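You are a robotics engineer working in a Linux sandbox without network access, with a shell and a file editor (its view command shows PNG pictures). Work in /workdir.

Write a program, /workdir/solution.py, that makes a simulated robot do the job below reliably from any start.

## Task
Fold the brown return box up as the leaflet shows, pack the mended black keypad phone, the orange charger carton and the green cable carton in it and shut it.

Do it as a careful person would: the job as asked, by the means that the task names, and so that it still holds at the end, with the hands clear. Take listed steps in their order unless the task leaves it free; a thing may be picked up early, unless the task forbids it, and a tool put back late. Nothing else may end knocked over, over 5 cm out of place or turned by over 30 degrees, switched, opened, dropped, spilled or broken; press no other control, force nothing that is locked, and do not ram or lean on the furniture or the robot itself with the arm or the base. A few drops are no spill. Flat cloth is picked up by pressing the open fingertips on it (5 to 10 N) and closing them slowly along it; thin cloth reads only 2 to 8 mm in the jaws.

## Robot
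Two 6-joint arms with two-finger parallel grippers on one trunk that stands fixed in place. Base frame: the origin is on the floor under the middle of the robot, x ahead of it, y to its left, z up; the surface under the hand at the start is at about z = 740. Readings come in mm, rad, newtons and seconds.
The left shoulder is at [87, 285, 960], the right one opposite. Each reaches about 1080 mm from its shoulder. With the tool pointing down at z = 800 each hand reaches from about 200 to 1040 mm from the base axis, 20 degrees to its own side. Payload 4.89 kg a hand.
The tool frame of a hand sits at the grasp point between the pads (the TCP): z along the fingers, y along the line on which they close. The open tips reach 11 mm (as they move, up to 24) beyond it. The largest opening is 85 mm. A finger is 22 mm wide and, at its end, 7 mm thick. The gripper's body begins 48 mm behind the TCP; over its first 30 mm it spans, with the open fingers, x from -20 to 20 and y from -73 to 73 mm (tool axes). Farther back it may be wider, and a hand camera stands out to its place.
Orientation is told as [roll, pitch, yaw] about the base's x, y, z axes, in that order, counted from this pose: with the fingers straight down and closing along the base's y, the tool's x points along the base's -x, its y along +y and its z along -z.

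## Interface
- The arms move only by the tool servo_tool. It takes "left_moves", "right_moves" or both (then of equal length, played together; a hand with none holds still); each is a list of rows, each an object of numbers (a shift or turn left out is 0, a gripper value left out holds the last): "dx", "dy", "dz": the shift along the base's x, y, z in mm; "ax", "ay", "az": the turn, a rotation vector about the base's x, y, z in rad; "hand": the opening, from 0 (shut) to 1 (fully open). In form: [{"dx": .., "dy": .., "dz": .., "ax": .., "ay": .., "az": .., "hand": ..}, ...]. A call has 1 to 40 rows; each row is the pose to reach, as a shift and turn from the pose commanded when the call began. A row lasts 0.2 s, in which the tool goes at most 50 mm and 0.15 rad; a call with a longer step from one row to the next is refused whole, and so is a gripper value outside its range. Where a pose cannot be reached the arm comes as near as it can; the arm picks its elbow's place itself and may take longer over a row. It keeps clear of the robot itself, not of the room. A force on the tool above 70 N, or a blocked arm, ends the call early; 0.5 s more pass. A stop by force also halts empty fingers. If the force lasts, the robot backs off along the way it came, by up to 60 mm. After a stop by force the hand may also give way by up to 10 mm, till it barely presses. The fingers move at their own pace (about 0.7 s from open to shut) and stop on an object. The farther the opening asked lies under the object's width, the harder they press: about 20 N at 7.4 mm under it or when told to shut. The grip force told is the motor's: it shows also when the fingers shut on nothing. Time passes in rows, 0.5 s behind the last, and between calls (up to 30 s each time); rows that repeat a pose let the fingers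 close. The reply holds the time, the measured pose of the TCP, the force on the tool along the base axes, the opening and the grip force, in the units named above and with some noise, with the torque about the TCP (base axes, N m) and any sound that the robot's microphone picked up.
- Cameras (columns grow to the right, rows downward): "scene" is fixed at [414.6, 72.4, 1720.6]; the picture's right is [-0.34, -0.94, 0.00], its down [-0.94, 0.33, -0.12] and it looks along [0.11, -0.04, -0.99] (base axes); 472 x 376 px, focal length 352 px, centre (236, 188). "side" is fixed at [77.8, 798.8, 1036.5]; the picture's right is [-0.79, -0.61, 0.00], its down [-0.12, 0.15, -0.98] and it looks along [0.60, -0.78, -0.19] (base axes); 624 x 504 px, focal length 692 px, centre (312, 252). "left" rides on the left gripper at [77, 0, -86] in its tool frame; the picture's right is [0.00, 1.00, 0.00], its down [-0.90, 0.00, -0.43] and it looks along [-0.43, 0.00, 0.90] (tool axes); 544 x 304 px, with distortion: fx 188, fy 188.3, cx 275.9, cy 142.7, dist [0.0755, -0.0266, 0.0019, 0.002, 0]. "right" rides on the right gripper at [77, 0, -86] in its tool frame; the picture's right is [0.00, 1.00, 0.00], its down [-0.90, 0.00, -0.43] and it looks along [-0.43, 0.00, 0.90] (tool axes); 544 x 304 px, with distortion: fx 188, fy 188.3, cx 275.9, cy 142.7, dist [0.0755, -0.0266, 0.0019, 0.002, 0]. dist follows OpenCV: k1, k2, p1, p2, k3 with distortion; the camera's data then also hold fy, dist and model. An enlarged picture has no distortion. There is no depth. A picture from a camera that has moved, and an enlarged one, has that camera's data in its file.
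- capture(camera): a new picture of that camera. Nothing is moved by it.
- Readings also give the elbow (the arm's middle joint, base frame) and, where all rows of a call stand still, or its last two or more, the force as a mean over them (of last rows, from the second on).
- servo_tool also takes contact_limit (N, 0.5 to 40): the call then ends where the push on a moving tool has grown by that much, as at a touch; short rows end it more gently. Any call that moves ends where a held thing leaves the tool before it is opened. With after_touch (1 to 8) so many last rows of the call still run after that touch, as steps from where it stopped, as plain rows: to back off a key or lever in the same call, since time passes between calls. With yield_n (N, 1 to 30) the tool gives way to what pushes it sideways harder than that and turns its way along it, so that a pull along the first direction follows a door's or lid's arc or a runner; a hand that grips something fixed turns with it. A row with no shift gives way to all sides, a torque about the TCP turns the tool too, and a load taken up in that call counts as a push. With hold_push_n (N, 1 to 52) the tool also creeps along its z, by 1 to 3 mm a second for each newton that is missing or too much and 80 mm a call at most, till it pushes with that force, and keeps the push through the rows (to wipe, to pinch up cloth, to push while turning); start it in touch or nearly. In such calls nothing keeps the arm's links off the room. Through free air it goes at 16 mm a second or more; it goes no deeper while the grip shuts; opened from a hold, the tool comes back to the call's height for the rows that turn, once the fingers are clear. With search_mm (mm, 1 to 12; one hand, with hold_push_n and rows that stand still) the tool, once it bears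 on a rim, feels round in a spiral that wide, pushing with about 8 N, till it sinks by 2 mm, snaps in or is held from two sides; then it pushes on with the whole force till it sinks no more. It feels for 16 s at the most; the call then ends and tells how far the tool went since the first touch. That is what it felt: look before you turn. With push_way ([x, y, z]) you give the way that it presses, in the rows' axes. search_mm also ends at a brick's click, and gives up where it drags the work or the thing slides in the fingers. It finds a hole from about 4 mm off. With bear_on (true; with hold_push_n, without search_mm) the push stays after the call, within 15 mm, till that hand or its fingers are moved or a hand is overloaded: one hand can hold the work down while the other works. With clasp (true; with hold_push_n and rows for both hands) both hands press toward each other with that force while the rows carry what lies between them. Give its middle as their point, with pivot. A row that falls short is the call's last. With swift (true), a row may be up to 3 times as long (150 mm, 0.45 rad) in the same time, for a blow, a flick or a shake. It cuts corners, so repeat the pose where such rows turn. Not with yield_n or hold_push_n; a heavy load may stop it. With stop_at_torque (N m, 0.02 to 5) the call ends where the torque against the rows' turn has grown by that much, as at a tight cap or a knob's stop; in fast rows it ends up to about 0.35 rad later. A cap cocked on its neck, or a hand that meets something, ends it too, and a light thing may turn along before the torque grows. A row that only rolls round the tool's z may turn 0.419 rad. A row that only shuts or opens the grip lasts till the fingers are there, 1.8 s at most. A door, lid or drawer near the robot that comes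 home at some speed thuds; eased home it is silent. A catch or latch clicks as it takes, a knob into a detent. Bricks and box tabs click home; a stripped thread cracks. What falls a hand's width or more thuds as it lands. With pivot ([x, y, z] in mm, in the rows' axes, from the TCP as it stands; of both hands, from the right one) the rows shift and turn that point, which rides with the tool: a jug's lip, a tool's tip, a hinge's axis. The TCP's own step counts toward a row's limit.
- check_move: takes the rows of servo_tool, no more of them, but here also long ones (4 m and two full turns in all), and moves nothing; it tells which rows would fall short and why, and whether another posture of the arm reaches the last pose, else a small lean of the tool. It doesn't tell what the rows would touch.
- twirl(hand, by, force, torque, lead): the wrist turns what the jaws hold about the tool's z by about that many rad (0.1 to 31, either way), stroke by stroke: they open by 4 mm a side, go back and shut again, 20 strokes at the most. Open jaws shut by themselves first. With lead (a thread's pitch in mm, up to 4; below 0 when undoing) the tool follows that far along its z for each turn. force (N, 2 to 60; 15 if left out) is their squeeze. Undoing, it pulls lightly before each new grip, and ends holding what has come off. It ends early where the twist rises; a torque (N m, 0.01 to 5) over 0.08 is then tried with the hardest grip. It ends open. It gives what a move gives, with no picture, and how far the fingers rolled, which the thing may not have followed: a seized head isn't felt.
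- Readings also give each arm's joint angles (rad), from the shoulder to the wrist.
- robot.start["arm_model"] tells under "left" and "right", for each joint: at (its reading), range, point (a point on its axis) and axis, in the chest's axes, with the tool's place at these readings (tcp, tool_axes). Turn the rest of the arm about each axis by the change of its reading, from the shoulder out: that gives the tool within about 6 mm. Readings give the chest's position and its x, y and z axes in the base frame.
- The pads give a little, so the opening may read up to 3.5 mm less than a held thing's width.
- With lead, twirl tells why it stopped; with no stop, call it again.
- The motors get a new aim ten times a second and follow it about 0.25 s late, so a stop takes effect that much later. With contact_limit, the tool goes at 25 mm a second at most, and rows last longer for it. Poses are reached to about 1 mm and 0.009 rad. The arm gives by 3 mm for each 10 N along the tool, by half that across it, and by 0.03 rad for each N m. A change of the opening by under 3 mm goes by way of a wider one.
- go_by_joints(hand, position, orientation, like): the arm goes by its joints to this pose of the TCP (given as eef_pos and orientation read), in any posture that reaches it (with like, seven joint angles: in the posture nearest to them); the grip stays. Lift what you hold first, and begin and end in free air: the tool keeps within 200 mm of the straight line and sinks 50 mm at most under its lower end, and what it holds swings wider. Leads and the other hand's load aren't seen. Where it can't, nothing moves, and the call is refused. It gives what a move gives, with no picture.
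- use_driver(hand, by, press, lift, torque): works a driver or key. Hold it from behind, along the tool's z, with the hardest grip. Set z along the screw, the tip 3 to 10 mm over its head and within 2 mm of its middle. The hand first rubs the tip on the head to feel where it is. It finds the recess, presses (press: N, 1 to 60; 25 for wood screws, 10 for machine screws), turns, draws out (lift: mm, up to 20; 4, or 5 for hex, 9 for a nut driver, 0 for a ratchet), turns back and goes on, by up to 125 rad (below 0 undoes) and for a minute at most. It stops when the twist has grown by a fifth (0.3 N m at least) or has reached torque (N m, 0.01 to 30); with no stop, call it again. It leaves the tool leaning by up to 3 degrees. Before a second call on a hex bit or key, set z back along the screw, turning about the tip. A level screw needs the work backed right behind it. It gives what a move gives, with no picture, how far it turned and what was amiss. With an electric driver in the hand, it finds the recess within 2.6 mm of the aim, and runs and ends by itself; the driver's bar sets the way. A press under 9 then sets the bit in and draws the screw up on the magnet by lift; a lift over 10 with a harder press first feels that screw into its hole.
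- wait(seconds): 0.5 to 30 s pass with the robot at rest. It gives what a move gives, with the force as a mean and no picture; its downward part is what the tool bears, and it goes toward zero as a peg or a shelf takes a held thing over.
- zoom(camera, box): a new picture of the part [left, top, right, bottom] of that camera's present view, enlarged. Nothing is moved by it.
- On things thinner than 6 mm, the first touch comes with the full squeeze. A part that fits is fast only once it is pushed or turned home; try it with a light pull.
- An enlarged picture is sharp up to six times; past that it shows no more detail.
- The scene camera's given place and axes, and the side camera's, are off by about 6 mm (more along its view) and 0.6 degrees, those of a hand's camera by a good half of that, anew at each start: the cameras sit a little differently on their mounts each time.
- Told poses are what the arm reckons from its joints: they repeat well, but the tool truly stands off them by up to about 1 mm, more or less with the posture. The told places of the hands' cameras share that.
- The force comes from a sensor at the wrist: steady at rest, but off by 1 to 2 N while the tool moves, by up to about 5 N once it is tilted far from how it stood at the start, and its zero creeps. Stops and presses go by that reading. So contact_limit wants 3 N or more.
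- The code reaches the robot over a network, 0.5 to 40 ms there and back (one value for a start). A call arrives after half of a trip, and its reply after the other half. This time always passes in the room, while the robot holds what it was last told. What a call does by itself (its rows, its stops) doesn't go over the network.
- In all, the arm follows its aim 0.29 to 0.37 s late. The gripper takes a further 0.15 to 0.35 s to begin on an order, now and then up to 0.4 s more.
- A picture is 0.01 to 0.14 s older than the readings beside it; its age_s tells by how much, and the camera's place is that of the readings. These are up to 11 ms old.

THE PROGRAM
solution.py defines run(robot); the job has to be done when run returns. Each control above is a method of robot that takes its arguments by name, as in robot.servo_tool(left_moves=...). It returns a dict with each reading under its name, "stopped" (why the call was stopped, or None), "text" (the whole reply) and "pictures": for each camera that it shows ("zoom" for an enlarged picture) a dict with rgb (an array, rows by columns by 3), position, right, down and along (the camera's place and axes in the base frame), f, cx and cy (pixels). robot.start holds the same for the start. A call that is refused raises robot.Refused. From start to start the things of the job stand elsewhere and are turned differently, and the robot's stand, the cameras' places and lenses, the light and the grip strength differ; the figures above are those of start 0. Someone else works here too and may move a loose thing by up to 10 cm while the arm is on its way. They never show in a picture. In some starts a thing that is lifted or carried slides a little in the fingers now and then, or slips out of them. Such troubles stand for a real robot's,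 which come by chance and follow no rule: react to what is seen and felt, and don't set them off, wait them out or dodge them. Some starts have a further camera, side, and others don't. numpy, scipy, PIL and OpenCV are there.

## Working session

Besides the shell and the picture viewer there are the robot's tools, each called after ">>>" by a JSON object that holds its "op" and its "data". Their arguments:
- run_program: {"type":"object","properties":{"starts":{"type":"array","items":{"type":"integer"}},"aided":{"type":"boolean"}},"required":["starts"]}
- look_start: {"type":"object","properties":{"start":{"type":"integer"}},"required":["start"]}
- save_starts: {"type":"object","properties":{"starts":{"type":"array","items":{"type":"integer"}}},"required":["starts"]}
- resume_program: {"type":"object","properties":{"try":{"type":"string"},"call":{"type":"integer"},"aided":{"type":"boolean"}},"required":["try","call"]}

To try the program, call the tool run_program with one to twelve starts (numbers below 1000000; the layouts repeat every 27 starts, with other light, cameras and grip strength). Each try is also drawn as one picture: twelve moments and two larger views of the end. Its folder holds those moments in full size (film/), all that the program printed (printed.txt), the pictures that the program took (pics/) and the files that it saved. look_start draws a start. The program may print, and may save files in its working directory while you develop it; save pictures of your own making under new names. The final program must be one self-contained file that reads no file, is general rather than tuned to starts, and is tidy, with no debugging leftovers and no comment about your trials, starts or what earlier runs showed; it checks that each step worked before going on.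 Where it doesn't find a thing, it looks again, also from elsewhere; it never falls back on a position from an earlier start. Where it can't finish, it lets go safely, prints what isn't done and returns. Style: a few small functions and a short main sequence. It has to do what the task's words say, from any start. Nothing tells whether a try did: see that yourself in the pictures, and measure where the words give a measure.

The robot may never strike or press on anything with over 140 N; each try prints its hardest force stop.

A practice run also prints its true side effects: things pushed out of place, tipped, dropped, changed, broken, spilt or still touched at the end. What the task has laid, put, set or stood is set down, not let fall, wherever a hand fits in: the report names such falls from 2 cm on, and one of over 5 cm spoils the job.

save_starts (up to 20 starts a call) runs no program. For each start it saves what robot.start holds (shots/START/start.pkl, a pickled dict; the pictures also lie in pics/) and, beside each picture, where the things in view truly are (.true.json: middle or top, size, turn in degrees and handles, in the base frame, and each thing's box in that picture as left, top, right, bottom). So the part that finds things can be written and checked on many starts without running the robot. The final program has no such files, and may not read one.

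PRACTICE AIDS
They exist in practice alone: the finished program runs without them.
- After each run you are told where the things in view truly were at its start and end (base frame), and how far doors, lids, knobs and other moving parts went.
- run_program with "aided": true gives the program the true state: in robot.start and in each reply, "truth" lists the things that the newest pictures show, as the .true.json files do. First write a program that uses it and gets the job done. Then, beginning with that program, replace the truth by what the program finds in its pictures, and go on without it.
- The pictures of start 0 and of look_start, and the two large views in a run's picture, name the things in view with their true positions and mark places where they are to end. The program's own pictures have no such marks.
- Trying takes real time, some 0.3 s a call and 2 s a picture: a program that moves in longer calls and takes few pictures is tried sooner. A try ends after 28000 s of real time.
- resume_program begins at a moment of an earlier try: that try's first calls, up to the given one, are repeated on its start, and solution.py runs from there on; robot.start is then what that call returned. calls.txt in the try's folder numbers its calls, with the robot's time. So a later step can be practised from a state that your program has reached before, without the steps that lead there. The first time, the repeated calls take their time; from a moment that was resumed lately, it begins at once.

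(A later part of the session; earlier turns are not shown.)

```bash
cd /workdir && cat src/6fold.py
```

```text
# ---------------------------------------------------------------- folding

class Flap:
    """A flap whose crease lies on the table, and the hand that pushes it with the narrow side of its shut fingers."""

    def __init__(self, scene, hand, crease, out, width):
        self.arms, self.box, self.hand = scene.arms, scene.box, hand
        self.crease, self.out, self.width = vec(*crease), vec(*out), width

    def at(self, away, z, lean=0.0):
        return self.box.pose((*(self.crease + away * self.out), z), -90 * self.out[1], lean * self.out, touch=-11 * self.out)

    def arc(self, angle, radius, z=0.0, lean=0.0):
        return self.at(*polar(radius, angle) + (0, z), lean)

    def go(self, *poses, **options):
        self.arms.go(self.hand, *poses, **options)

    def hold(self, spot, yaw, lean, depth=6):
        """The other hand presses the card to the table at this spot, and this one comes down beside the flap."""
        holder, at = OTHER[self.hand], lambda z: self.box.pose((*spot, z), yaw, lean)
        self.arms.move(**{holder: [at(90)], self.hand: [self.at(self.width + 10, 90)]})
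        self.arms.go(holder, at(45), at(12), speed=120)
        self.arms.go(holder, at(-depth), speed=25)
        log(self.arms, self.box, 'hold', holder)
        require(self.arms.force(holder)[2] > 8, "the card isn't held down")
        self.go(self.at(self.width + 10, 6))

    def catch(self, push):
        """Sets the fingertips on the table and presses them on the edge. Returns how far out and how high they are."""
        rest = self.arms.force(self.hand)
        self.go(self.at(self.width + 8, -3), speed=6)
        low = max(self.arms.pose(self.hand)[0][2] - self.at(0, 0)[0][2] - 0.3, -1.5)  # they may be beyond the table's edge
        self.go(self.at(self.width + 8, low))
        reach = self.width - push / 2.5
        for _ in range(4):
            self.go(self.at(reach, low), speed=25)
            felt = (self.arms.force(self.hand) - rest) @ self.box.axes[:, :2] @ self.out
            log(self.arms, self.box, f'edge low={low:.1f} reach={reach-self.width:.1f} push={felt:.1f}', self.hand)
            reach += (felt - push) / 2.5
            if felt > 0.7 * push:
                return reach, low
        raise Missed("the flap's edge wasn't felt")

    def lift(self, push, lean=20):
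        """Lifts the flat flap by friction on its edge, far enough for it to stay off the table."""
        reach, low = self.catch(push)
        self.go(*[self.arc(angle, reach, low, lean * np.clip((angle - 20) / 30, 0, 1)) for angle in range(0, 56, 5)], speed=40)
        log(self.arms, self.box, 'lifted', self.hand)
        self.go(self.arc(45, self.width + 2, 0, lean / 2), self.arc(30, self.width + 8),
                self.at(self.width + 10, 12), self.at(self.width + 10, 6), speed=100)

    def fold(self, most, seconds=0):
        """Gets under the lifted flap and folds it far past the upright, since it springs back."""
        over = lambda angle: self.arc(angle, self.width - 9, 2.5)
        self.go(*[self.arc(angle, self.width - 1.5, -9) for angle in (25, 35, 45, 60, 75, 90)],
                *map(over, range(105, most - 14, 10)), speed=60)
        for angle in (most - 10, most):
            if self.arms.force(self.hand)[2] < 22:
                self.go(over(angle), speed=40)
            log(self.arms, self.box, f'over {angle}', self.hand)
        if seconds:
            self.arms.wait(seconds)
        self.go(*map(over, range(most - 15, 100, -15)), self.arc(80, self.width - 4), self.arc(55, self.width + 6),
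                self.at(self.width, 90), speed=120)


def fold_side(scene, hand):
    s = SIDE[hand]
    side = Flap(scene, hand, (0, s * FLOOR_Y), (0, s), WALL)
    side.hold((0, -42 * s), 90 * s, (0, -20 * s))
    if scene.folds.get(hand + " side", 0) < 15:
        side.lift(10)
    side.fold(165, 3)


def fold_ears(scene, hand):
    """Sweeps the fingers round the creases of a side's ears, low down, and then sets that side upright again."""
    arms, box, s = scene.arms, scene.box, SIDE[hand]
    Flap(scene, hand, (0, s * FLOOR_Y), (0, s), WALL).hold((0, -42 * s), 90 * s, (0, -20 * s))

    def at(end, angle, z=9.0, clear=0.0):
        c, n = polar(1, angle)
        off, lean = 1.5 + 11 * abs(n) + 7 * abs(c) + clear, np.interp(angle, [60, 150], [1, 0])
        return box.pose((end * (EAR_X + 30 * c + off * n), s * (99 - 30 * n + off * c), z), 0, ((7 + end) * lean, 20 * s * lean))
    for end in (1, -1):
        arms.go(hand, at(end, 0, 90, 48))
        arms.go(hand, at(end, 0, 9, 48), at(end, 0, 9, 20), *[at(end, angle) for angle in np.linspace(0, 165, 10)], speed=110)
        log(arms, box, 'ear swept', hand)
        arms.go(hand, *[at(end, angle) for angle in (140, 115, 90, 70, 70)], at(end, 70, 40), at(end, 70, 90), speed=200)
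    beside = lambda y, z: box.pose((0, s * y, z), 0, (0, 12 * s), touch=(0, -7 * s))
    arms.go(hand, beside(125, 90))
    arms.go(hand, beside(125, 30), beside(110, 30), beside(FLOOR_Y + 1, 30), beside(FLOOR_Y + 1, 30), speed=110)
    log(arms, box, 'nudged', hand)
    arms.go(hand, beside(115, 30), beside(120, 90))


def fold_front(scene):
    """Raises the front wall, rolls its top and the inner wall over the ears and pushes the tabs home."""
    arms, box, clicks = scene.arms, scene.box, scene.arms.clicks
    front = Flap(scene, "right", (-FLOOR_X, -24), (-1, 0), FRONT)
    front.hold((15, -5), -90, (20, 15), 9)
    reach, low = front.catch(6)
    curl = [(0.5, 5), (1.5, 10), (3, 16), (7, 25), (15, 36), (28, 45)]
    front.go(*[front.at(reach - inward, low + z) for inward, z in curl], speed=50)
    log(arms, box, 'curled', 'right')
    finger = lambda x, z, face: box.pose((x, -42, z), 0, (0, -15), touch=(11 * face, 0))
    front.go(front.at(85, 38), front.at(106, 25), front.at(108, 15), finger(-170, 5, 1), speed=100)
    up = [(-156, 5), (-149, 14), (-141, 28), (-129, 43), (-116, 55), (-100, 64), (-84, 72), (-69, 75), (-54, 75), (-41, 72), (-30, 65)]
    front.go(*[finger(x, z, 1) for x, z in up], speed=60)
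    log(arms, box, 'front up', 'right', 'left')
    down = [(-25, 56), (-22, 49), (-14, 47), (-6, 45), (-2, 38), (-2, 28), (-4, 20)]
    front.go(*[finger(x, z, 1) for x, z in down], speed=40)
    log(arms, box, 'front down', 'right', 'left')
    front.go(*[finger(x, z, -1) for x, z in ((-28, 15), (-29, 5), (-38, 5), (-46, 8))], speed=40)
    for _ in range(3):
        for x in range(-56, -85, -4):
            front.go(finger(x, 11, -1), speed=25)
            log(arms, box, f'in {x}', 'right')
            if x < -62 and arms.force("right") @ box.axes[:, 0] > 30:
                break
        front.go(finger(x + 6, 9, -1), finger(x + 12, 7, -1), finger(x + 22, 6, -1), speed=15)
        log(arms, box, 'eased', 'right', 'left')
        if arms.force("right") @ box.axes[:, 0] < 3:  # the tabs have caught
            break
    top = lambda z: box.pose((-60, -42, z), 0, (0, -15))
    front.go(finger(-38, 8, -1), finger(-33, 70, -1), top(70), speed=100)
    front.go(top(52), top(39), speed=30)
    log(arms, box, 'top', 'right', 'left')
    require(arms.clicks > clicks, "the tabs didn't click")


def square_tray(scene):
    """Takes the tray by its front wall and sets it straight, with room behind it for the lid."""
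    arms, box, goal = scene.arms, scene.box, scene.work_place(130, 38)
    at = lambda frame, z, gap: frame.pose((-58, 0, z), 90, (0, -10), gap)
    arms.move(left=[box.pose((20, 200, 170), -90, gap=OPEN)], right=[at(box, 90, 30)])
    arms.go("right", at(box, 55, 30))
    require(not arms.go("right", at(box, 20, 30), touch=8), "the fingers don't fit over the front wall")
    arms.go("right", at(box, 20, 0))
    log(arms, box, 'pinched', 'right')
    arms.go("right", at(box, 21, 0), at(goal, 21, 0), at(goal, 20, 0), speed=100)
    arms.go("right", at(goal, 20, 30))
    scene.box = goal


def hold_lid(flap, depth=7):
    s = SIDE[OTHER[flap.hand]]
    flap.hold((175, 25 * s), -90 * s, (-10, 20 * s), depth)


def lift_lid_flap(scene):
    """Bends the lid's flap off the table, so that a finger can get under the lid."""
    flap = Flap(scene, "left", (FLAP_X, 25), (1, 0), LIP)
    hold_lid(flap, 12)
    flap.lift(16, 10)


def raise_back(scene):
    """Folds the back wall up, then lays the lid back on the table, where its wings can be folded."""
    back = Flap(scene, "left", (FLOOR_X, 40), (1, 0), WALL + LID + LIP)
    back.hold((-15, -25), 0, (-12, -20))
    up = [(3.8, 192), (10, 191), (20, 191), (30, 191), (45, 192), (60, 193), (75, 194), (90, 194), (100, 194)]
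    back.go(*[back.arc(angle, radius, -9) for angle, radius in up], speed=100)
    log(scene.arms, scene.box, 'back up', 'right', 'left')
    back.go(*[back.arc(angle, radius, -9) for angle, radius in ((90, 194), (80, 194), (65, 196), (52, 203), (45, 220), (50, 240))], speed=200)
    log(scene.arms, scene.box, 'back released', 'right', 'left')

    def inside(angle, radius):
        x, z = polar(radius, angle)
        return scene.box.pose((FLOOR_X + x, 30, z), -90, (-10, 20))
    back.go(back.arc(65, 240), inside(80, 220), inside(80, 150), inside(72, 113.5))
    back.go(*[inside(angle, 113.5) for angle in (60, 45, 30, 15, 6, 0, 0)], speed=100)
    log(scene.arms, scene.box, 'laid back', 'right', 'left')


def fold_wing(scene, hand):
    s = SIDE[hand]
    wing = Flap(scene, hand, (178, s * WING_Y), (0, s), LIP)
    hold_lid(wing)
    if scene.folds.get(hand + " wing", 0) < 15:
        wing.lift(10)
    wing.fold(163, 3)


def fold_lid_flap(scene):
    flap = Flap(scene, "left", (FLAP_X, 40), (1, 0), LIP)
    hold_lid(flap)
    flap.fold(120)


# ---------------------------------------------------------------- shutting

def on_lid(wall, lid, along, flap=0.0, down=0.0):
    """A point (x, z) on the outside of the lid, or so far down its flap, at these angles of the creases."""
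    last = wall + lid + (flap if down else 0)
    return vec(FLOOR_X, 1.5) + polar(WALL, wall) + polar(along, wall + lid) + polar(down, wall + lid + flap) + polar(1.5, last - 90)


def shut_lid(scene):
    """The left hand brings the lid over. Then one of its fingers backs the box and the other presses the lid down,
    while the right hand tucks the flap in."""
    arms, box = scene.arms, scene.box
    behind = lambda p, lean=0: box.pose((p[0], 10, p[1]), 0, (lean, 15), touch=(-11, 0))
    before = lambda p: box.pose((p[0], -55, p[1]), 0, (-5, -15), touch=(11, 0))
    astride = lambda lean, x=62.5, z=42: box.pose((x, -40, z), -90, (lean, 3), OPEN, touch=(OPEN / 2, 0))
    rim = lambda x, z: box.pose((x, -70, z), 0, (-10, -25))
    under = lambda wall, lid, lean: behind(on_lid(wall, lid, LID) - polar(13, 90 - lean), lean)
    flap = lambda lid, angle: before(on_lid(90, lid, LID, angle, 22))
    arms.move(right=[rim(-58, 100), rim(-58, 60)], left=[behind((100, 195)), behind((245, 195), 5)])
    arms.move(right=[rim(-58, 45)], left=[behind((248, 60), 12), behind((240, 12), 18)], speed=150)
    arms.go("left", behind((215, 16), 18), under(10, 8, 18), under(25, 11, 12), under(40, 13, 5), under(55, 15, 0),
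            *[behind(on_lid(wall, lid, 98)) for wall, lid in ((70, 17), (80, 19), (90, 21), (90, 33), (90, 45))], speed=120)
    log(arms, box, 'lid45', 'right', 'left')
    arms.go("right", rim(-58, 56), rim(-100, 65), before((-90, 100)))
    arms.go("left", *[behind(on_lid(90, lid, 98)) for lid in (52, 59, 66)], speed=60)
    log(arms, box, 'lid66', 'right', 'left')
    arms.go("right", flap(58, 45), flap(66, 62), speed=80)
    arms.go("left", behind((-25, 115)), behind((50, 120), 10), astride(31, 80, 85), speed=150)
    arms.go("left", astride(31, 78, 44), astride(31), speed=80)
    log(arms, box, 'backed', 'right', 'left')
    arms.go("right", *[flap(66, angle) for angle in (75, 90, 100, 113)], speed=40)
    log(arms, box, 'flap bent', 'right', 'left')
    arms.move(right=[flap(71, 111), flap(77, 106)], left=[astride(18)], speed=30)
    log(arms, box, 'flap in', 'right', 'left')
    arms.move(right=[before((-72, 54))], left=[astride(12)], speed=30)
    log(arms, box, 'out', 'right', 'left')
    arms.move(right=[before((-90, 110))], left=[astride(12, 70, 32)], speed=80)
    log(arms, box, 'pressed', 'right', 'left')
```

```bash
cd /workdir && cat src/1core.py src/7main.py src/dbg.py mkdev.sh
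```

```text
"""Folds the return box as its leaflet shows, packs the phone and the two cartons in it and shuts it.

Everything is found with the hands' cameras. One hand holds the card down while the shut fingers of the
other fold it, and each step is looked at before the next. Lengths are in mm, angles in degrees.
"""
from collections import namedtuple
from contextlib import suppress
from functools import partial

import cv2
import numpy as np
from scipy.optimize import least_squares
from scipy.spatial.transform import Rotation

SIDE = {"left": 1, "right": -1}
OTHER = {"left": "right", "right": "left"}
DOWN = np.diag([-1.0, 1.0, -1.0])  # the tool's axes at orientation [0, 0, 0]
OPEN = 85.0
TABLE = 740.0


class Missed(Exception):
    """A step went wrong, and may be tried again."""


class Failed(Exception):
    """The job can't be finished."""


def require(condition, otherwise):
    if not condition:
        raise Missed(otherwise)


# ---------------------------------------------------------------- frames and arms

def vec(*xs):
    return np.array(xs, float)


def polar(radius, angle):
    return radius * vec(np.cos(np.radians(angle)), np.sin(np.radians(angle)))


def turn(x=0.0, y=0.0, z=0.0):
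    """Rotation matrix of a rotation vector."""
    return Rotation.from_rotvec([x, y, z], degrees=True).as_matrix()


def wrapped(angle, period=360):
    return (angle + period / 2) % period - period / 2


def tip_reach(gap):
    """How far the fingertips stand beyond the TCP at this opening."""
    return float(np.interp(gap, [0, 20, 40, 60, 85], [24, 24, 22.3, 18.8, 11]))


class Frame:
    """A level frame, on the table unless a height is given."""

    def __init__(self, x, y, yaw=0.0, z=TABLE):
        self.origin, self.yaw, self.axes = vec(x, y, z), yaw, turn(z=yaw)

    def world(self, p):
        return np.asarray(p, float) @ self.axes.T + self.origin

    def local(self, p):
        return (np.asarray(p, float) - self.origin) @ self.axes

    def near(self, other, mm, degrees, period=360):
        return np.linalg.norm((self.origin - other.origin)[:2]) < mm and abs(wrapped(self.yaw - other.yaw, period)) < degrees

    def pose(self, point, yaw=0.0, lean=(0, 0), gap=0.0, touch=(0, 0)):
        """The pose of a hand whose fingertips are at `point`: their middle, or the spot `touch` (x, y) beside it.
        The hand's body leans by so many degrees toward x and y."""
        tilt = turn(-lean[1], lean[0])
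        tcp = vec(*point) - tilt @ vec(*touch, -tip_reach(gap))
        return self.world(tcp), self.axes @ tilt @ turn(z=yaw) @ DOWN, gap


class Arms:
    """Both arms, moved through lists of poses (position, axes, opening)."""

    def __init__(self, robot):
        self.robot, self.state, self.clicks = robot, robot.start, 0
        self.aim = {hand: self.pose(hand) for hand in SIDE}

    def pose(self, hand):
        axes = Rotation.from_euler("xyz", self.state[hand + "_orientation"]).as_matrix() @ DOWN
        return vec(*self.state[hand + "_eef_pos"]), axes, self.state[hand + "_opening"]

    def force(self, hand):
        return vec(*self.state[hand + "_contact_force"])

    def wait(self, seconds):
        self.state = self.robot.wait(seconds=seconds)

    def steps(self, hand, poses, speed):
        """The way through the poses, cut into rows of 0.2 s at `speed` mm/s."""
        rows, (p, axes, _) = [], self.aim[hand]
        for q, new_axes, gap in poses:
            spin = Rotation.from_matrix(new_axes @ axes.T).as_rotvec()
            n = max(1, int(np.ceil(max(np.linalg.norm(q - p) / (0.2 * speed), np.linalg.norm(spin) / 0.14) - 0.01)))
            rows += [(p + (q - p) * t, Rotation.from_rotvec(spin * t).as_matrix() @ axes, gap) for t in np.arange(1, n + 1) / n]
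            p, axes = q, new_axes
        return rows

    def row(self, hand, pose):
        p, axes, _ = self.aim[hand]
        numbers = [*(pose[0] - p), *Rotation.from_matrix(pose[1] @ axes.T).as_rotvec(), np.clip(pose[2] / OPEN, 0, 1)]
        return dict(zip(("dx", "dy", "dz", "ax", "ay", "az", "hand"), map(float, numbers)))

    def move(self, speed=230.0, touch=None, **ways):
        """Moves the hands named through their poses. With `touch` (N) it ends at a touch and tells if there was one."""
        for hand, poses in ways.items():
            p, axes, gap = self.aim[hand]
            if np.trace(poses[0][1] @ axes.T) < -0.85:  # a half turn has to go by the middle of the wrist's range
                self.go(hand, (p, DOWN, gap))
        rows = {hand: self.steps(hand, poses, speed) for hand, poses in ways.items()}
        count = max(map(len, rows.values()))
        for first in range(0, count, 40):
            call = {"contact_limit": touch} if touch else {}
            for hand, way in rows.items():
                part = [way[i * len(way) // count] for i in range(count)][first:first + 40]
                call[hand + "_moves"] = [self.row(hand, pose) for pose in part]
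                self.aim[hand] = part[-1]
            self.state = self.robot.servo_tool(**call)
            self.clicks += self.state["text"].partition("heard:")[2].count("click")
            stopped, short = self.state["stopped"], "hand out of reach" in self.state["text"]
            if stopped or short:
                for hand in SIDE if stopped else ways:
                    self.aim[hand] = (*self.pose(hand)[:2], self.aim[hand][2])
                if stopped and "as much as was asked" in stopped:
                    return True
                raise Missed(stopped or "a pose is out of reach")
        return False

    def go(self, hand, *poses, **options):
        return self.move(**{hand: poses}, **options)

    def both(self, way, **options):
        """Moves both hands; `way` gives the poses for the left (1) and the right (-1) one."""
        return self.move(**{hand: way(s) for hand, s in SIDE.items()}, **options)

    def shifted(self, hand, by, gap=None):
        p, axes, old_gap = self.aim[hand]
        return p + by, axes, old_gap if gap is None else gap

    def rise(self, height=110):
        """Takes the hands that are lower straight up to this height over the table."""
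        lack = {hand: TABLE + height - self.aim[hand][0][2] for hand in SIDE}
        ways = {hand: [self.shifted(hand, vec(0, 0, mm))] for hand, mm in lack.items() if mm > 5}
        if ways:
            self.move(150, **ways)

    def let_go(self):
        """Sets down what the right hand may still hold, and takes the hands up."""
        (p, axes, gap), opening = self.aim["right"], self.pose("right")[2]
        if opening > gap + 4:
            self.go("right", (vec(*p[:2], TABLE + 20), axes, gap), touch=4)
            self.go("right", self.shifted("right", 0, opening + 8))
        self.rise()


# ---------------------------------------------------------------- the job

Step = namedtuple("Step", "name action creases x check", defaults=({}, 0, lambda scene: True))
STEPS = [  # creases: the angles that the step leaves; x: where the box is looked at after it
    Step("fold the right side", partial(fold_side, hand="right"), {"right side": 90, "right back ear": -35, "right front ear": -35}),
    Step("fold the left side", partial(fold_side, hand="left"), {"left side": 90, "left back ear": -35, "left front ear": -35}),
    Step("fold the left ears", partial(fold_ears, hand="left"), {"left side": 90, "left back ear": 90, "left front ear": 90}),
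    Step("fold the right ears", partial(fold_ears, hand="right"), {"right side": 90, "right back ear": 90, "right front ear": 90}),
    Step("fold the front wall", fold_front, {"front wall": 90, "wall top": 90, "inner wall": 90}),
    Step("set the tray straight", square_tray, {}, 100),
    Step("lift the lid's flap", lift_lid_flap, {"flap": 25}, 150),
    Step("fold the back wall", raise_back, {"back wall": 11, "flap": 25}, 150),
    Step("fold the left wing", partial(fold_wing, hand="left"), {"left wing": 90}, 150),
    Step("fold the right wing", partial(fold_wing, hand="right"), {"right wing": 90}, 150),
    Step("fold the lid's flap", fold_lid_flap, {"flap": 60}, 120),
    *[Step("pack the " + good.name, partial(pack, good=good), check=partial(in_box, good=good)) for good in GOODS],
    Step("shut the lid", shut_lid, {"back wall": 90, "lid": 90}, check=lambda scene: scene.folds["back wall"] + scene.folds["lid"] > 172),
]


def do(scene, step):
    """Does a step, and does it again if it went wrong or a look shows that it didn't work."""
    for _ in range(3):
        try:
            step.action(scene)
            smooth = True
        except Missed as why:
            print("trouble:", why)
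            smooth = False
        scene.arms.let_go()
        scene.look(step.creases, step.x)
        folded = all(scene.folds[name] > max(angle - 20, angle / 2) for name, angle in step.creases.items() if angle > 0)
        if smooth and folded and step.check(scene):
            return
    raise Failed("I couldn't " + step.name)


def run(robot):
    scene = Scene(robot)
    try:
        scene.survey()
        lay_out(scene)
        for step in STEPS:
            do(scene, step)
        print("the box is folded, packed and shut")
    except (Failed, Missed, robot.Refused) as why:
        print("not done:", why)
        with suppress(Missed, robot.Refused):
            scene.arms.let_go()
import time, builtins
from PIL import Image
np.set_printoptions(precision=1, suppress=True, linewidth=200)
def print(*a):
    with open('log.txt','a') as f: builtins.print(*a,file=f)
SHORT={'left side':'LS','right side':'RS','left front ear':'LFE','right front ear':'RFE','left back ear':'LBE','right back ear':'RBE','front wall':'FW','wall top':'WT','inner wall':'IW','back wall':'BW','lid':'LID','lid flap':'FL','left lid wing':'LW','right lid wing':'RW'}
class Spy:
    """wraps the robot: keeps the truth, logs stops and sounds"""
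    def __init__(s,robot):
        s._r=robot; s.start=robot.start; s.Refused=robot.Refused; s.truth={}; s.fresh=[]; s.cams={}; s.n=0; s.calls=0; s.t0=time.time(); s.note(robot.start)
    def note(s,r):
        s.fresh=[]
        for t in r.get('truth') or []:
            n=t['name'].replace('brown return box ',''); s.truth[n]=t; s.fresh.append(n)
        for c,p in (r.get('pictures') or {}).items():
            if c!='zoom': s.cams[c]=p
        if r.get('stopped') and 'as much as was asked' not in r['stopped']: print('   STOP',r['stopped'][:200])
        for l in r.get('text','').split('\n'):
            if any(w in l for w in ('sound','click','thud','heard','crack','out of reach')): print('   SOUND',l[:200])
        if 'left_eef_pos' in r: s.last=r
        return r
    def __getattr__(s,name):
        f=getattr(s._r,name)
        def g(*a,**k):
            s.calls+=1
            return s.note(f(*a,**k))
        return g
def log(arms,box,tag,*hands):
    s=arms.robot
    if type(s._r).__name__=='Mock': s._r.tag='after '+tag; return
    b=s.truth.get('brown return box'); out=f"#{s.calls} t{arms.state['t']:.0f} {tag}:"
    for h in hands: out+=f" {h[0]} e={(arms.pose(h)[0]-arms.aim[h][0])@box.axes} F={arms.force(h)@box.axes} g={arms.pose(h)[2]:.1f}/{arms.state[h+'_grip_force']:.0f}N"
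    if b and 'brown return box' in s.fresh: out+=f" | {box.local(b['centre'])[:2]} {(b['yaw']+90-box.yaw+180)%360-180:.0f} {b['tilt']}"
    out+=' '+' '.join(f"{v}={s.truth[k]['now']:.0f}" for k,v in SHORT.items() if k in s.fresh and abs(s.truth[k]['now'])>=1)
    print(out)
def shot(arms,cam,name,at=None,size=330):
    s=arms.robot
    if type(s._r).__name__=='Mock': return
    if at is None or cam in SIDE or cam not in s.cams: p=s.capture(camera=cam)['pictures'][cam]
    if at is not None:
        c=s.cams[cam]; d=np.array(at)-c['position']; z=d@c['along']
        x=c['cx']+c['f']*(d@c['right'])/z; y=c['cy']+c['f']*(d@c['down'])/z; w=c['f']*size/z/2
        H,W=c['rgb'].shape[:2]; hh=w*H/W
        p=s.zoom(camera=cam,box=[int(max(0,x-w)),int(max(0,y-hh)),int(min(W,x+w)),int(min(H,y+hh))])['pictures']['zoom']
    if name: s.n+=1; Image.fromarray(p['rgb']).save(f'v{s.n:02d}_{name}.png')
def true_box(robot):
    T=robot.truth; b=T['brown return box']; c=vec(*b['centre'][:2]); a=b['yaw']+90
    return Frame(c[0],c[1],wrapped(a))

NAMES={'phone':'mended black keypad phone','charger carton':'orange charger carton','cable carton':'green cable carton'}
TRUE={'flap':'lid flap','left wing':'left lid wing','right wing':'right lid wing'}
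SPY=[None]
def log_fit(box,folds,creases,share):
    s=SPY[0]; b=s.truth.get('brown return box'); out=f"   fit {share:.2f} {box.origin[:2]} {box.yaw:.1f}"
    if b: out+=f" err {-box.local(b['centre'])[:2]} {wrapped(box.yaw-b['yaw']-90):.1f} tilt {b['tilt']}"
    print(out,' '.join(f"{SHORT[TRUE.get(c,c)]}={folds[c]:.0f}"+(f"({s.truth[TRUE.get(c,c)]['now']:.0f})" if b else '') for c in sorted(creases)))
def log_good(good,rough,found,own,thing,share):
    t=SPY[0].truth.get(NAMES[good.name]); out=f"   {good.name} {found.origin[:2]} {found.yaw:.0f} own {own:.2f} thing {thing:.2f} share {share:.2f}"
    if t: out+=f" err {found.origin[:2]-t['centre'][:2]} {wrapped(found.yaw-t['yaw']-90,180):.0f}"
    print(out)
def log_seen(good,share): print(f'   in box {good.name} {share:.2f}')
import pickle
_pictures,_do,_run=Scene.pictures,do,run
def pictures(self,*hands):
    views=_pictures(self,*hands); s=SPY[0]
    with open('views.pkl','ab') as f:
        for h in hands: pickle.dump(dict(call=s.calls,hand=h,pic=s.cams[h],gap=self.arms.pose(h)[2],error=self.cameras[h].error,tint=self.cameras[h].tint,truth=s.truth,box=self.box and (*self.box.origin[:2],self.box.yaw),folds=self.folds),f)
    return views
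Scene.pictures=pictures
def fr(f): return f and (*f.origin[:2],f.yaw,f.origin[2])
def do(scene,step):
    s=SPY[0]; i=STEPS.index(step); print(f"== {i} {step.name}  call {s.calls} t {scene.arms.state['t']:.0f} real {time.time()-s.t0:.0f}")
    pickle.dump(dict(call=s.calls,box=fr(scene.box),folds=scene.folds,goods={g.name:fr(f) for g,f in scene.goods.items()},corners=scene.corners,leaflet=scene.leaflet,cams={h:(c.tint,c.error) for h,c in scene.cameras.items()},aim=scene.arms.aim),open(f'state{i}.pkl','wb'))
    if i>LAST: raise Failed('dev stop')
    _do(scene,step)
LAST=99; RESUME=None
def run(robot):
    SPY[0]=robot=Spy(robot)
    if RESUME:
        path,first=RESUME; d=pickle.load(open(f'/workdir/runs/{path}/state{first}.pkl','rb'))
        if 'left_eef_pos' not in robot.start: robot.start=robot.wait(seconds=0.5)
        scene=Scene(robot); scene.box=Frame(*d['box']); scene.folds=d['folds']; scene.corners=d['corners']; scene.leaflet=d['leaflet']; scene.arms.aim=d['aim']
        scene.goods={g:Frame(*d['goods'][g.name]) for g in GOODS}
        for h,c in scene.cameras.items(): c.tint,c.error=d['cams'][h]
        try:
            for step in STEPS[first:]: do(scene,step)
            print('done')
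        except (Failed,Missed) as why: print('not done:',why)
    else: _run(robot)
    print('end: calls',robot.calls,'t',robot.last['t'],'real',round(time.time()-robot.t0))
#!/bin/bash
# usage: mkdev.sh ["python statement to append"]
cd /workdir; cat src/[0-9]*.py src/dbg.py > solution.py; echo "$1" >> solution.py; python3 -m py_compile solution.py
```

```bash
cd /workdir && for s in 2 6 13 11 15 0; do echo "### $s"; sed -n '/== 4 /,/== 5/p' runs/055_start$s/log.txt | sed 's/LS=[0-9]* //; s/RS=[0-9]* //; s/[LR]BE=[-0-9]* //g; s/g=[0-9.]*\/[0-9]*N//g; s/  */ /g' | grep -v 'hold\|edge\|curled\|front up' | head -24 | cut -c1-190; done
```

```text
### 2
== 4 fold the front wall call 117 t 189 real 338
#128 t213 front down: r e=[0.6 0.9 3.1] F=[ 1.7 -0.4 5.5] l e=[ 2.4 -0.1 14.5] F=[-2.4 -1.2 37.4] | [ 0.8 -0.4] 0 0 LFE=92 RFE=91 FW=91 WT=98 IW=34
#130 t217 in -56: r e=[5.8 0.7 2.2] F=[16.4 0.5 -0.1] | [-4.2 -0.4] -2 0 LFE=90 RFE=90 FW=88 WT=84 IW=80
#131 t218 in -60: r e=[7. 1. 2.3] F=[20.5 2.2 -0.3] | [-4.2 -0.4] -2 0 LFE=90 RFE=90 FW=89 WT=78 IW=91
#132 t218 in -64: r e=[7. 1.2 2.7] F=[20.5 3.1 0.1] | [-4.2 -0.4] -3 0 LFE=90 RFE=90 FW=89 WT=71 IW=103
#133 t220 in -68: r e=[8.7 1.2 2.4] F=[25.3 4.8 1.1] | [-4.2 -0.4] -3 0 LFE=90 RFE=90 FW=90 WT=70 IW=108
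#134 t220 in -72: r e=[10.6 1.6 2.6] F=[30.2 4.7 0.8] | [-6.2 -0.4] -3 0 LFE=90 RFE=90 FW=90 WT=70 IW=108
#135 t223 eased: r e=[-1.3 0.1 0.1] F=[-0.1 -0.5 -0.1] l e=[-2.6 -1.5 14.4] F=[-14.7 -4.5 40.7] | [-5.2 -0.4] -3 0 LFE=90 RFE=90 FW=90 WT=70 IW=109
#137 t228 top: r e=[ 0.1 0.2 12.6] F=[-6. -5.8 31.4] l e=[-1.4 -1.4 14.2] F=[-11.5 -3.7 39.2] | [-4.2 -0.4] -3 0 LFE=90 RFE=90 FW=90 WT=70 IW=108
trouble: the tabs didn't click
 fit 0.97 [436.9 86.8] -3.3 err [ 0.9 -0.1] -0.3 tilt 0 FW=90(90) IW=90(108) WT=90(70)
 fit 0.97 [437.6 86.8] -3.3 err [ 1.6 -0.1] -0.3 tilt 0 FW=51(52) IW=60(64) WT=57(53)
 fit 0.97 [437.6 86.7] -3.3 err [ 0.6 -0.3] -0.3 tilt 0 FW=51(52) IW=60(64) WT=57(53)
not done: I couldn't fold the front wall
end: calls 172 t 276.0 real 488
### 6
== 4 fold the front wall call 106 t 167 real 314
#117 t192 front down: r e=[1.3 0.2 3.1] F=[2. 0.3 4.5] l e=[ 3.1 -0.2 14.1] F=[-0.8 -3.2 39.3] | [ 3.3 -0.1] 0 0 LFE=93 RFE=92 FW=91 WT=98 IW=36
#119 t195 in -56: r e=[7.6 0.1 2. ] F=[20.2 2.6 0.2] | [-2.7 0.8] -2 0 LFE=90 RFE=90 FW=88 WT=85 IW=79
#120 t196 in -60: r e=[8.2 0.2 2.9] F=[20.8 2.5 0. ] | [-2.7 0.8] -2 0 LFE=90 RFE=90 FW=89 WT=77 IW=92
#121 t197 in -64: r e=[9. 0.1 2.8] F=[22.5 2.6 0.4] | [-2.7 0.8] -2 0 LFE=90 RFE=90 FW=89 WT=71 IW=102
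#122 t198 in -68: r e=[9.9 0.5 2.6] F=[26.1 2.8 -0.5] | [-2.7 -0.2] -2 0 LFE=90 RFE=90 FW=90 WT=70 IW=108
#123 t198 in -72: r e=[12.1 0.9 2.7] F=[32.2 6.8 -1.2] | [-4.7 -0.2] -3 0 LFE=90 RFE=90 FW=90 WT=70 IW=109
#124 t201 eased: r e=[-0.6 -0. 0.1] F=[-0.2 0.3 -0.5] l e=[-1.8 -1.3 13.8] F=[-14.4 -5.9 43.2] | [-3.7 -0.2] -3 0 LFE=90 RFE=90 FW=90 WT=70 IW=109
#126 t205 top: r e=[ 0.1 -0.1 12.3] F=[-6.5 -4.5 27.6] l e=[-1. -1.2 13.9] F=[-11.2 -5.1 41.4] | [-2.7 -0.2] -3 0 LFE=90 RFE=90 FW=90 WT=69 IW=109
trouble: the tabs didn't click
 fit 0.97 [479. 181.1] -4.5 err [-1. 0.] -0.5 tilt 0 FW=90(90) IW=90(109) WT=90(70)
 fit 0.98 [479.2 181.1] -4.5 err [-0.8 0.1] -0.5 tilt 0 FW=51(52) IW=60(64) WT=57(52)
 fit 0.97 [479.2 181.3] -4.5 err [-0.7 -0.8] -0.5 tilt 0 FW=51(51) IW=24(64) WT=87(52)
not done: I couldn't fold the front wall
end: calls 161 t 251.4 real 465
### 13
== 4 fold the front wall call 117 t 188 real 320
#128 t212 front down: r e=[0.9 0.2 2.8] F=[1.1 1.7 6.4] l e=[ 2.9 -0.3 14.3] F=[-0.3 0.3 35.6] | [ 3. -0.7] 0 0 LFE=93 RFE=93 FW=91 WT=98 IW=37
#130 t216 in -56: r e=[7.9 0.4 2.2] F=[20.3 3.3 -0.4] | [-3. -0.6] -3 0 LFE=90 RFE=90 FW=89 WT=88 IW=74
#131 t216 in -60: r e=[7.3 0.5 3.1] F=[19.8 3.7 1.9] | [-3. -0.6] -3 0 LFE=90 RFE=90 FW=89 WT=77 IW=92
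#132 t217 in -64: r e=[7. 0.5 3.2] F=[18.9 3.6 2.1] | [-3. -0.6] -3 0 LFE=90 RFE=90 FW=90 WT=70 IW=105
#133 t218 in -68: r e=[9. 0.4 3.2] F=[25.3 7.7 1.2] | [-4. -0.6] -3 0 LFE=90 RFE=90 FW=90 WT=70 IW=109
 STOP stopped in row 1 (left hand): the force on the tool passed its limit at 70 N (the readings are from after the stop); the commanded pose is now the measured one
trouble: stopped in row 1 (left hand): the force on the tool passed its limit at 70 N (the readings are from after the stop); the commanded pose is now the measured one
 fit 0.98 [524.7 85.8] -3.8 err [-1.3 0.7] 0.2 tilt 0 FW=90(90) IW=90(101) WT=90(78)
 fit 0.98 [525.1 85.7] -3.8 err [-1. 0.7] 0.2 tilt 0 FW=90(90) IW=90(100) WT=90(79)
 fit 0.98 [525.6 85.7] -3.8 err [-0.4 0.7] 0.2 tilt 0 FW=90(90) IW=90(100) WT=90(80)
not done: I couldn't fold the front wall
end: calls 169 t 266.7 real 452
### 11
== 4 fold the front wall call 118 t 191 real 341
#129 t215 front down: r e=[ 1.2 -0.6 2.3] F=[ 1.9 -0. 5.3] l e=[ 3. -0.7 13.9] F=[-1.9 -0.6 33.9] | [ 3.4 -0.4] -0 0 LFE=93 RFE=93 FW=91 WT=98 IW=37
#131 t218 in -56: r e=[ 8.7 -0. 2. ] F=[22.7 2.7 -1.7] | [-3.6 -0.4] -3 0 LFE=90 RFE=90 FW=89 WT=95 IW=64
#132 t219 in -60: r e=[9.4 0.3 2.5] F=[23.8 5.8 2.3] | [-4.6 -0.4] -4 0 LFE=90 RFE=90 FW=89 WT=91 IW=70
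#133 t220 in -64: r e=[8.9 0.1 3.4] F=[23.4 2.3 2. ] | [-4.6 -0.4] -4 0 LFE=90 RFE=90 FW=89 WT=79 IW=89
#134 t221 in -68: r e=[9.1 0.5 3.5] F=[24.6 4. 1.2] | [-5.6 -0.4] -4 0 LFE=90 RFE=90 FW=89 WT=72 IW=100
#135 t222 in -72: r e=[8.2 0.8 2.9] F=[21.6 4. 1.3] | [-6.6 -0.3] -5 0 LFE=90 RFE=90 FW=90 WT=72 IW=108
#136 t223 in -76: r e=[9.7 1.2 2.9] F=[28.1 5.9 -1.7] | [-7.6 -1.3] -5 0 LFE=90 RFE=90 FW=90 WT=73 IW=107
#137 t224 in -80: r e=[10.4 1.7 3. ] F=[28.9 6.5 -2.7] | [-10.6 -1.3] -7 0 LFE=90 RFE=90 FW=90 WT=73 IW=107
#138 t224 in -84: r e=[10.2 2. 3. ] F=[28.4 7.7 -2.3] | [-13.6 -2.3] -8 0 LFE=90 RFE=90 FW=90 WT=74 IW=107
 SOUND heard: click, click
#139 t227 eased: r e=[-0.3 0.4 -0.3] F=[-0.3 0.3 -0.6] l e=[-1.3 -2. 12.7] F=[-11.2 -5.2 33. ] | [-11.6 -1.3] -8 0 LFE=90 RFE=90 FW=90 WT=80 IW=99
#141 t231 top: r e=[0.6 0.1 0.9] F=[1.1 0.6 0.8] l e=[-0.5 -1.9 12.9] F=[-9.8 -4.6 32.6] | [-10.6 -1.3] -8 0 LFE=90 RFE=90 FW=90 WT=80 IW=99
 fit 0.97 [523. 34.1] -8.1 err [-1. -0.] -0.1 tilt 0 FW=90(90) IW=90(99) WT=90(80)
== 5 set the tray straight call 146 t 237 real 428
### 15
== 4 fold the front wall call 106 t 166 real 285
#118 t193 front down: r e=[ 0.7 -0.4 2.7] F=[ 0.6 -0.3 5.1] l e=[ 4. 0.4 13.8] F=[ 0.6 -0.7 32.6] | [ 3. -0.1] 0 0 LFE=93 RFE=93 FW=91 WT=98 IW=36
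#120 t196 in -56: r e=[ 8.5 -0.6 2.3] F=[22.1 1.1 -2.3] | [-4. -0.2] -3 0 LFE=90 RFE=90 FW=89 WT=95 IW=64
#121 t197 in -60: r e=[ 7.9 -0.3 2.7] F=[22.5 4. -1. ] | [-5. -0.2] -4 0 LFE=90 RFE=90 FW=88 WT=86 IW=78
#122 t198 in -64: r e=[ 8.3 -0.2 3.1] F=[21. 3.1 2.3] | [-5. -0.2] -4 0 LFE=90 RFE=90 FW=89 WT=78 IW=90
#123 t199 in -68: r e=[ 8.6 -0.1 3.5] F=[22.3 4.2 0.9] | [-5. -0.2] -4 0 LFE=90 RFE=90 FW=89 WT=72 IW=102
#124 t199 in -72: r e=[ 8.2 -0.3 3.2] F=[21.6 5.5 0.9] | [-6. -0.2] -5 0 LFE=90 RFE=90 FW=90 WT=71 IW=110
#125 t200 in -76: r e=[10.5 -0.3 3.2] F=[28.2 6.4 0.6] | [-7. -1.2] -5 0 LFE=90 RFE=90 FW=90 WT=72 IW=108
#126 t201 in -80: r e=[10.7 0.1 3.3] F=[29.6 7.6 0.5] | [-10. -1.2] -7 0 LFE=90 RFE=90 FW=90 WT=72 IW=108
#127 t202 in -84: r e=[11.4 1. 3.1] F=[30.5 8.5 -1. ] | [-12. -2.2] -8 0 LFE=90 RFE=90 FW=90 WT=73 IW=107
 SOUND heard: click, click
#128 t204 eased: r e=[-0.6 -0.6 0.4] F=[-2. 0.5 0. ] l e=[-0.9 -1.7 13.5] F=[-12.9 -4.5 36.5] | [-11. -1.2] -8 0 LFE=90 RFE=90 FW=90 WT=80 IW=98
#130 t209 top: r e=[ 1.9 -0.1 1.8] F=[ 2.2 -0.3 1.2] l e=[ 0.2 -1.2 13.7] F=[-11. -3.9 35.7] | [-10. -1.2] -8 0 LFE=90 RFE=90 FW=90 WT=80 IW=98
 fit 0.98 [572.1 184.8] -8.0 err [ 0.1 -0.2] 0.0 tilt 0 FW=90(90) IW=90(98) WT=90(80)
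== 5 set the tray straight call 135 t 216 real 373
### 0
== 4 fold the front wall call 117 t 192 real 319
#129 t217 front down: r e=[0.6 0.3 4.6] F=[ 0.6 -0.7 5.6] l e=[ 2.4 0.1 13.9] F=[-2.6 -0.2 39.3] | [3.2 1.1] 0 0 LFE=93 RFE=92 FW=91 WT=98 IW=35
#131 t220 in -56: r e=[8.9 0.2 3.3] F=[23.2 1.8 -0.4] | [-2.8 1.1] -3 0 LFE=90 RFE=90 FW=89 WT=96 IW=64
#132 t221 in -60: r e=[9.9 0.4 3.7] F=[25.9 4.4 0.1] | [-4.8 1.1] -4 0 LFE=90 RFE=90 FW=89 WT=95 IW=65
#133 t222 in -64: r e=[11. 0.5 4.3] F=[28.6 5.1 1. ] | [-6.8 1.1] -5 0 LFE=90 RFE=90 FW=89 WT=93 IW=68
#134 t223 in -68: r e=[9.7 0.4 5.3] F=[24.8 4.6 3.5] | [-6.8 1.1] -5 0 LFE=90 RFE=90 FW=89 WT=80 IW=88
#135 t224 in -72: r e=[10.4 0.8 5.6] F=[26.1 3.3 3.1] | [-7.8 1.1] -5 0 LFE=90 RFE=90 FW=89 WT=73 IW=99
#136 t224 in -76: r e=[10.4 0.8 5.8] F=[24.7 4.4 4.4] | [-7.8 1.1] -5 0 LFE=90 RFE=90 FW=90 WT=70 IW=108
#137 t225 in -80: r e=[12.3 0.8 5.2] F=[31.6 5.6 1.6] | [-8.8 0.1] -6 0 LFE=90 RFE=90 FW=90 WT=71 IW=109
 SOUND heard: click, click
#138 t228 eased: r e=[-0.9 -0.2 1.1] F=[-1.1 0.8 1.4] l e=[-2.3 -1.5 12.5] F=[-14.2 -3.8 38.9] | [-6.8 1.1] -6 0 LFE=90 RFE=90 FW=90 WT=80 IW=99
#140 t233 top: r e=[ 1. -0.2 10.5] F=[-2.1 -6.1 22.6] l e=[-1.5 -1.2 12.5] F=[-11.1 -2.4 37.5] | [-5.8 1.1] -6 0 LFE=90 RFE=90 FW=90 WT=88 IW=91
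 fit 0.98 [526.8 221.8] -6.1 err [-1.1 -1.3] -0.1 tilt 0 FW=90(89) IW=90(91) WT=90(88)
== 5 set the tray straight call 145 t 239 real 405
```

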